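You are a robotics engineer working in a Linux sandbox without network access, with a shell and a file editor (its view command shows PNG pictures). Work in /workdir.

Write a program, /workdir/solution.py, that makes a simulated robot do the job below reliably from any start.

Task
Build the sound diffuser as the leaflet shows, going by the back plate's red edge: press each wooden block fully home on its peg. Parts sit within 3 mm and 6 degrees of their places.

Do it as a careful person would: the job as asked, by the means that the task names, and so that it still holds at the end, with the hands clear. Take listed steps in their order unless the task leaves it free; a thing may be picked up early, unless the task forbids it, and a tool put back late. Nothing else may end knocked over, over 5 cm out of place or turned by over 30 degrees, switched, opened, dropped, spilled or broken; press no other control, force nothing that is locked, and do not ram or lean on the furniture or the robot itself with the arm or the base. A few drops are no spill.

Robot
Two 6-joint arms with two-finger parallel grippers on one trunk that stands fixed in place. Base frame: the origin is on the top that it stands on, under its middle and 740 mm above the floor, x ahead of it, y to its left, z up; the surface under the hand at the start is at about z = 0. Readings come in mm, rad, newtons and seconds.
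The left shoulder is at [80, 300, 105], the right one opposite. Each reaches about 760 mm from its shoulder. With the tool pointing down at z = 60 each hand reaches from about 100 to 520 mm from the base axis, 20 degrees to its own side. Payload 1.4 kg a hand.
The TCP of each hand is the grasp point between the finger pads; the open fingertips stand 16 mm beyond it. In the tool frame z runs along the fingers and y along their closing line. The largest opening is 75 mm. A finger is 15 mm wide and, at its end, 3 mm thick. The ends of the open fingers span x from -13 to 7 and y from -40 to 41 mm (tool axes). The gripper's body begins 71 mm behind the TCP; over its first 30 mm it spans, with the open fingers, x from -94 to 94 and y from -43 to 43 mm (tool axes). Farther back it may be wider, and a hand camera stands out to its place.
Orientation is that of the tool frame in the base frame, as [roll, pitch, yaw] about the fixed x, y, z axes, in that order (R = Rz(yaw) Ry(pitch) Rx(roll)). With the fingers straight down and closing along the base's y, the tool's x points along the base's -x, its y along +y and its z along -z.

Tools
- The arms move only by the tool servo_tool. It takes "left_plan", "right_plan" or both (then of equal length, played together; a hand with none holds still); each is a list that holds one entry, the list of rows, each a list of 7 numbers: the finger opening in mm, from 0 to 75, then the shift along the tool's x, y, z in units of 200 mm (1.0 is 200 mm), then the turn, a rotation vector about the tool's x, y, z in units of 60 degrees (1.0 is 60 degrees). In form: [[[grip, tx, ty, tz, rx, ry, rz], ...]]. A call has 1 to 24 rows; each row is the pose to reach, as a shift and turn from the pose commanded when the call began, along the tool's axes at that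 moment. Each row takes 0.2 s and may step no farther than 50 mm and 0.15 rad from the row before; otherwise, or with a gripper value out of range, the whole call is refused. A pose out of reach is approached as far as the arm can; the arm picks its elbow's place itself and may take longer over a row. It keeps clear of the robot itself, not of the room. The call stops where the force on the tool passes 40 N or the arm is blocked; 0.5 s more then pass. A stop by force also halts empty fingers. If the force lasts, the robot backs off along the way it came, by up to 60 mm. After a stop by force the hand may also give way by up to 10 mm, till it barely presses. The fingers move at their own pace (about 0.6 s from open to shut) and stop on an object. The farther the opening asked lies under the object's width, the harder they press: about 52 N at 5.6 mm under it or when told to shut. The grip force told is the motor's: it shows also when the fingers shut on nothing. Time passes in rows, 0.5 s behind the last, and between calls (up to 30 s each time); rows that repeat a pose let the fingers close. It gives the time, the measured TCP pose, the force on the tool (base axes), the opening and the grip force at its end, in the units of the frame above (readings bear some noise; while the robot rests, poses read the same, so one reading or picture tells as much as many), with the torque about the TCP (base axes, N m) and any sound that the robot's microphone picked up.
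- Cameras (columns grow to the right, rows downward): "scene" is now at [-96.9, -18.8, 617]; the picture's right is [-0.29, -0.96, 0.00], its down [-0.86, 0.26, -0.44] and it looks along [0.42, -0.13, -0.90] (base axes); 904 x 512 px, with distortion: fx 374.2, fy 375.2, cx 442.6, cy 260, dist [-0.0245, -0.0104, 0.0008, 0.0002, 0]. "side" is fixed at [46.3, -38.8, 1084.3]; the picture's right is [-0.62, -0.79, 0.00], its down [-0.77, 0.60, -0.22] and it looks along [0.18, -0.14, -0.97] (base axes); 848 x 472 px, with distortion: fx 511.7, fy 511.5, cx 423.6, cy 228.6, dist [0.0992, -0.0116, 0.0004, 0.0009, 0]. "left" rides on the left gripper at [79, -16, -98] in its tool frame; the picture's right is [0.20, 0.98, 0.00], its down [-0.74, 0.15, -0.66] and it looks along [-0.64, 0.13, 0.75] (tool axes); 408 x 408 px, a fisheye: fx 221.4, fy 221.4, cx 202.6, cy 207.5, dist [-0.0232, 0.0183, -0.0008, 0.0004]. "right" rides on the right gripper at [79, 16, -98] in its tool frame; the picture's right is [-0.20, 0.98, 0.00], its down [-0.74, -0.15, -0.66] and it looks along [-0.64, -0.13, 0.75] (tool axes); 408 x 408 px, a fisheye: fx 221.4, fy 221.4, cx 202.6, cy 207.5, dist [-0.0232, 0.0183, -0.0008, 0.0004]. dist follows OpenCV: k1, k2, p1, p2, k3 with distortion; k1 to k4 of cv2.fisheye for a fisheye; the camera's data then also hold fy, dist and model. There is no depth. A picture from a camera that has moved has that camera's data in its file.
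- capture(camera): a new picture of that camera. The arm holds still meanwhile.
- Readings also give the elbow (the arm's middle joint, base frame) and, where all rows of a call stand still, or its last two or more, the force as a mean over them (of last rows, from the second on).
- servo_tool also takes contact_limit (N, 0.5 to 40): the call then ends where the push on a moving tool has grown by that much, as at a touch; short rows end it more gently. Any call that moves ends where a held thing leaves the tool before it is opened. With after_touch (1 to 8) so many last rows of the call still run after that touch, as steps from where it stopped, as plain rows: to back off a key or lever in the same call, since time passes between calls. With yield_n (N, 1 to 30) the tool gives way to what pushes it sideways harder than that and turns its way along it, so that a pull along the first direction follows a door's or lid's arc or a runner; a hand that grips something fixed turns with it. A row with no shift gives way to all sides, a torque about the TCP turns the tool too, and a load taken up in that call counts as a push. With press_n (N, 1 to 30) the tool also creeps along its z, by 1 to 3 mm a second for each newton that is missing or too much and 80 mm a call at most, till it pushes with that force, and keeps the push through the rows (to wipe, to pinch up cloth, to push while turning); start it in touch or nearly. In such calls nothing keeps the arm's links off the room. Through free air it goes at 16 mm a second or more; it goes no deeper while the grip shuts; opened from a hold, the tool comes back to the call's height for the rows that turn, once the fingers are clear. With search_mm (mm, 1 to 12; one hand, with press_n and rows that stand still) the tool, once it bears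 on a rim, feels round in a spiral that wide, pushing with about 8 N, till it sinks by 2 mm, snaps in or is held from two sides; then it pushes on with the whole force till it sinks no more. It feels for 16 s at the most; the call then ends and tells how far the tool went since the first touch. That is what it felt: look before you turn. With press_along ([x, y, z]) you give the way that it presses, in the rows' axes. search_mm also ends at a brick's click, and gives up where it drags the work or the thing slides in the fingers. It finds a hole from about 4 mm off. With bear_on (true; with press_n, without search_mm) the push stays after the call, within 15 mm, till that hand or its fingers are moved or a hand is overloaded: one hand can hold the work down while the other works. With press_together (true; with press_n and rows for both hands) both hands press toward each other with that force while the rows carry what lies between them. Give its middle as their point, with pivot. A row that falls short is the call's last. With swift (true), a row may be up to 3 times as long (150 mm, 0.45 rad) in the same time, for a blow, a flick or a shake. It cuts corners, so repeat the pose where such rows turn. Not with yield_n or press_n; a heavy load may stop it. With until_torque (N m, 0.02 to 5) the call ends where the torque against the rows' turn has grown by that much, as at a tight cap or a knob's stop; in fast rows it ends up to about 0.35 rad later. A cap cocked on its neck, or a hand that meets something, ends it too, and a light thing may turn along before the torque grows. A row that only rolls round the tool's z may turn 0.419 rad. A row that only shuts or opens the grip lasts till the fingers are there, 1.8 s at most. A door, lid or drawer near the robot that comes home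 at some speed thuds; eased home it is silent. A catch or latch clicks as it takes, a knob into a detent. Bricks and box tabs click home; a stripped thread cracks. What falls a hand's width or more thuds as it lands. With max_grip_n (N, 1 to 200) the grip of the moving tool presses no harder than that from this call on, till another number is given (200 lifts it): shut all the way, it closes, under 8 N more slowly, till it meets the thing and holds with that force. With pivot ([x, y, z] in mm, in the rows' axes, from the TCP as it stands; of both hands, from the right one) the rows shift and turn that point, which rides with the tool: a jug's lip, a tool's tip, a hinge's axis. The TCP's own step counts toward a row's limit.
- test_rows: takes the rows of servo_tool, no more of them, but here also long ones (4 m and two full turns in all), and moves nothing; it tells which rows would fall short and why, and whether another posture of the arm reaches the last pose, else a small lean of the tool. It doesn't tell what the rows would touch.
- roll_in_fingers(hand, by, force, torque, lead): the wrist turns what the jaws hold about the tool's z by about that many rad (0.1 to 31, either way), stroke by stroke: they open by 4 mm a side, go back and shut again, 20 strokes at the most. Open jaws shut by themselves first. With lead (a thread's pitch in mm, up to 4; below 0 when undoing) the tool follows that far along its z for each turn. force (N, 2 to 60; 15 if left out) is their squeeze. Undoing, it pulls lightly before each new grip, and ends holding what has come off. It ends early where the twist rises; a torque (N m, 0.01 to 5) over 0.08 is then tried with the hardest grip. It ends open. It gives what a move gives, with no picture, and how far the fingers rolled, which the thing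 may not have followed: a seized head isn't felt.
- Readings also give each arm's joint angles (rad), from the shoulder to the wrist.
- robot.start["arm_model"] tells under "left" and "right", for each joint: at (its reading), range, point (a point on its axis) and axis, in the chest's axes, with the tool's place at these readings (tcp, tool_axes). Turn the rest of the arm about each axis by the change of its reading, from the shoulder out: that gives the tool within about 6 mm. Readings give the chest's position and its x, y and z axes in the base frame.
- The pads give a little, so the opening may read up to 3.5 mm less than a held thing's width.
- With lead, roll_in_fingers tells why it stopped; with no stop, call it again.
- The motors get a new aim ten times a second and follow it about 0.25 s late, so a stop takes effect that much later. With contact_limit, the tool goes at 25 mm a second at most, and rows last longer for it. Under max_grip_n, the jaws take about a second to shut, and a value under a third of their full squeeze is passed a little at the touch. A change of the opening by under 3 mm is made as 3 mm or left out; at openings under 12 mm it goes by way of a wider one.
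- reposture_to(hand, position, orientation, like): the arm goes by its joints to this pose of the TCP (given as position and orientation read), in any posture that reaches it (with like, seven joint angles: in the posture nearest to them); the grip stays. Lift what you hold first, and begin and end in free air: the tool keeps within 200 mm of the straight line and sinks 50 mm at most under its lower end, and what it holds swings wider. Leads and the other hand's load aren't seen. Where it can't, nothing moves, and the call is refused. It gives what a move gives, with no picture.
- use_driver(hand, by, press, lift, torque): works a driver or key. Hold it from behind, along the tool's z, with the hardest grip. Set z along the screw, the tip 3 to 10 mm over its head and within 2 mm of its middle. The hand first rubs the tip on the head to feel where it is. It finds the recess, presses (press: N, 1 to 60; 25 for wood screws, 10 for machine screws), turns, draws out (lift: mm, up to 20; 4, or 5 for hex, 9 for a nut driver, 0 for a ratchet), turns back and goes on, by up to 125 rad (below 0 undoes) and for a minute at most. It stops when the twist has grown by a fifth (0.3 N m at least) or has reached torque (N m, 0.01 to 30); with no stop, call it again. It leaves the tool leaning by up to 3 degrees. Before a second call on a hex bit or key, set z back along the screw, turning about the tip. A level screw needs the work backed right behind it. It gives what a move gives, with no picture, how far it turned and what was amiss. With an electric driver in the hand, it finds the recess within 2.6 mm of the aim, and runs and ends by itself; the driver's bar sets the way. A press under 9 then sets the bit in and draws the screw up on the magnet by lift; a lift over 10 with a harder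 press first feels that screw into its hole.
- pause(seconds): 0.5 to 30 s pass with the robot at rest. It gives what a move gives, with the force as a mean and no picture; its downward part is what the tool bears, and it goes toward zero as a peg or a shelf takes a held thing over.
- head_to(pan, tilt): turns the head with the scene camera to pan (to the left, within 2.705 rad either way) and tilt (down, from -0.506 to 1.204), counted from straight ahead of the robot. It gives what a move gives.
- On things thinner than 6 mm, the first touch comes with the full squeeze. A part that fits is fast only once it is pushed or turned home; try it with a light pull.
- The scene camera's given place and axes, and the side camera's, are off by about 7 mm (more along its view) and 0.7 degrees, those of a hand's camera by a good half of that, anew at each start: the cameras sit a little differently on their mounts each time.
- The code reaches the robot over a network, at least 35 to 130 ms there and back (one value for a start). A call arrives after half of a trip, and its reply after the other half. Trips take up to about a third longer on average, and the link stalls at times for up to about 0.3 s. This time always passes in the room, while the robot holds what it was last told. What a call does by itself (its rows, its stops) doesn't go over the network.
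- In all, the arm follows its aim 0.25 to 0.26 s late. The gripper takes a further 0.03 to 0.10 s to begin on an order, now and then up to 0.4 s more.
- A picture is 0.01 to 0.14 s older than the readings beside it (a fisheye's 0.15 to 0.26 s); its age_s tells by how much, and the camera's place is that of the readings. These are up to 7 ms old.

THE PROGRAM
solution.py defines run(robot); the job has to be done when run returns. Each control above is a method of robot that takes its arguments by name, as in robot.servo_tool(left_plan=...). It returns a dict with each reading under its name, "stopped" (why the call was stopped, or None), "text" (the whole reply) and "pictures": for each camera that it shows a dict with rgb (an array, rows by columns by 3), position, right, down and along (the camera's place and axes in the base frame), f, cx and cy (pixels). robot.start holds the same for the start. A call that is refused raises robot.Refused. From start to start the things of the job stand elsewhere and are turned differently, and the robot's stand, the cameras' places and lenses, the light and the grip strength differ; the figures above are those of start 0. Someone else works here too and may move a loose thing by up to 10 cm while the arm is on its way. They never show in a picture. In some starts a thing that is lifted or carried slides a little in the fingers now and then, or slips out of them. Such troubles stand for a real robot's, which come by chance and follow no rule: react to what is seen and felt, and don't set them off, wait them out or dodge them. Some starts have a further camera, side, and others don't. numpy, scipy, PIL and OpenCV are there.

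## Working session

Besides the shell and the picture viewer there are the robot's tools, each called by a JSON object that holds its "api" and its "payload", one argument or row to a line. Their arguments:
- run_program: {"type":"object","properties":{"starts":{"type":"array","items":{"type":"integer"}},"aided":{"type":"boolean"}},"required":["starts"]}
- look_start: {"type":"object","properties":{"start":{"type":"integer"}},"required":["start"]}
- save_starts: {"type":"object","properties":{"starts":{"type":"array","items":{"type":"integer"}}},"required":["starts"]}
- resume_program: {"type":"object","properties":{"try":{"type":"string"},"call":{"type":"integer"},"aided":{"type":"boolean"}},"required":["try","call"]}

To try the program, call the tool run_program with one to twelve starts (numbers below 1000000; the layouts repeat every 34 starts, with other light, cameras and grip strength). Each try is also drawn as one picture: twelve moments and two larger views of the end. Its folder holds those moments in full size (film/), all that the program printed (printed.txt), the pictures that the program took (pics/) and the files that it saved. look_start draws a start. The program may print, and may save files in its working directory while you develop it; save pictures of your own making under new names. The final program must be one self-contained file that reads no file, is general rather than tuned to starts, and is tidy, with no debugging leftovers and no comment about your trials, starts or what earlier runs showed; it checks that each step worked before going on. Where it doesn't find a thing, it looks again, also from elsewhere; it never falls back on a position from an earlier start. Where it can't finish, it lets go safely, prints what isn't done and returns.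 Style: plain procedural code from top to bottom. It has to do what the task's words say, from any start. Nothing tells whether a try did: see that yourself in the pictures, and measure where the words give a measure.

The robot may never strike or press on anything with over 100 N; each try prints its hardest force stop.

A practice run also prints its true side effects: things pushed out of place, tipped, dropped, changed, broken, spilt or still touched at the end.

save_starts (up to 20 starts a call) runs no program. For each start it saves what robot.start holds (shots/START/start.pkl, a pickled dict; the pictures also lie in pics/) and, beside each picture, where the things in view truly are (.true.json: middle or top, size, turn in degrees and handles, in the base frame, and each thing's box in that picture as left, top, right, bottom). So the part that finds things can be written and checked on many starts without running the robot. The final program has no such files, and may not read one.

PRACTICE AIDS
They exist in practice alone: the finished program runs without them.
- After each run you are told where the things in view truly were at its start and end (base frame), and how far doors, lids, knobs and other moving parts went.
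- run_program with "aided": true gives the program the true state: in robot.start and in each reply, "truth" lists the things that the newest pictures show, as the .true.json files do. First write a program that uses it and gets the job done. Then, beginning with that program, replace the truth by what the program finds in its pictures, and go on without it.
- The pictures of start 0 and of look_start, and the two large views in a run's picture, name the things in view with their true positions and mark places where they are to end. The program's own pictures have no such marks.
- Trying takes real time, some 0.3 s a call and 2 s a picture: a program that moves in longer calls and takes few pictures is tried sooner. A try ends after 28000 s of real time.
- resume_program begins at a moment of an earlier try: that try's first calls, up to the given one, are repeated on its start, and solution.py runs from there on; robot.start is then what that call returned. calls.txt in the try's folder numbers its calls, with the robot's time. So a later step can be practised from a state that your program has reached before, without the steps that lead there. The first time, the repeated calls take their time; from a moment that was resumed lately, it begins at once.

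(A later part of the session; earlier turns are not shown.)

View /tmp/setb3.png

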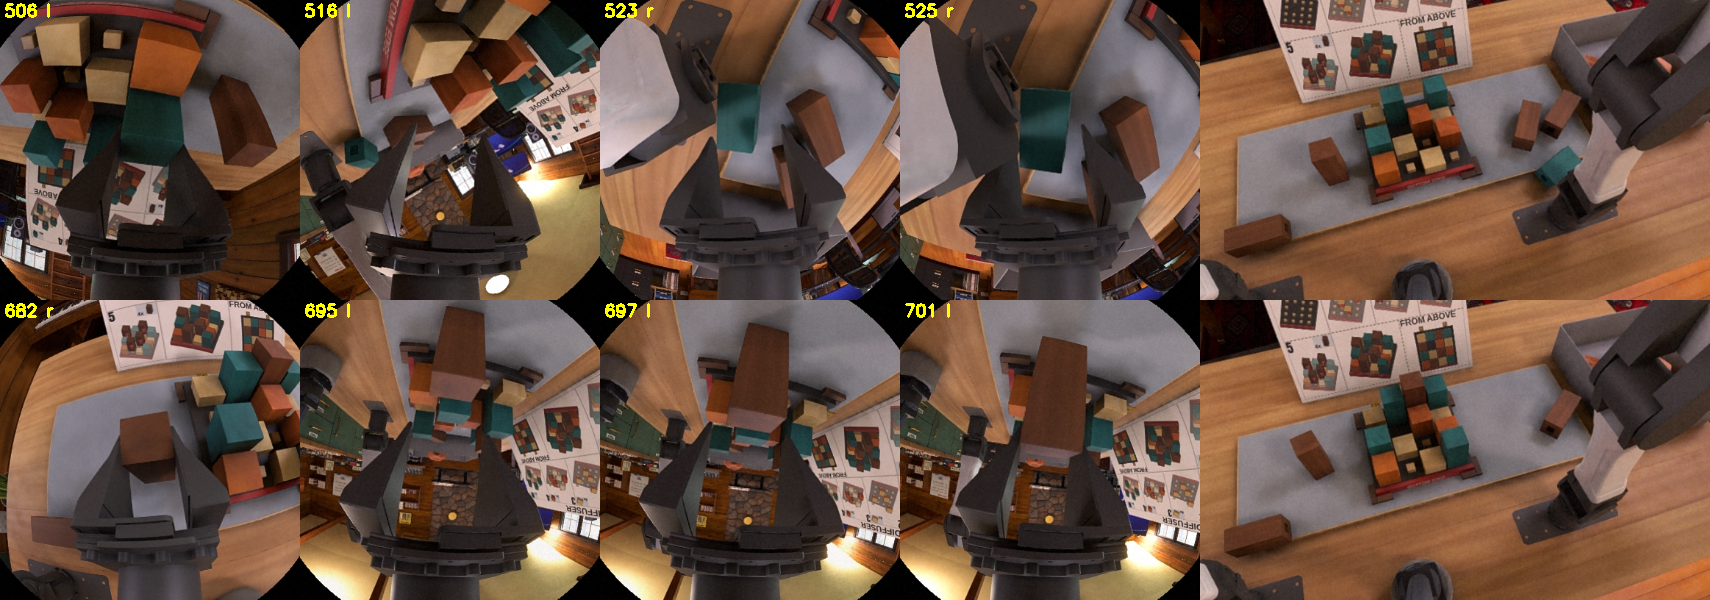

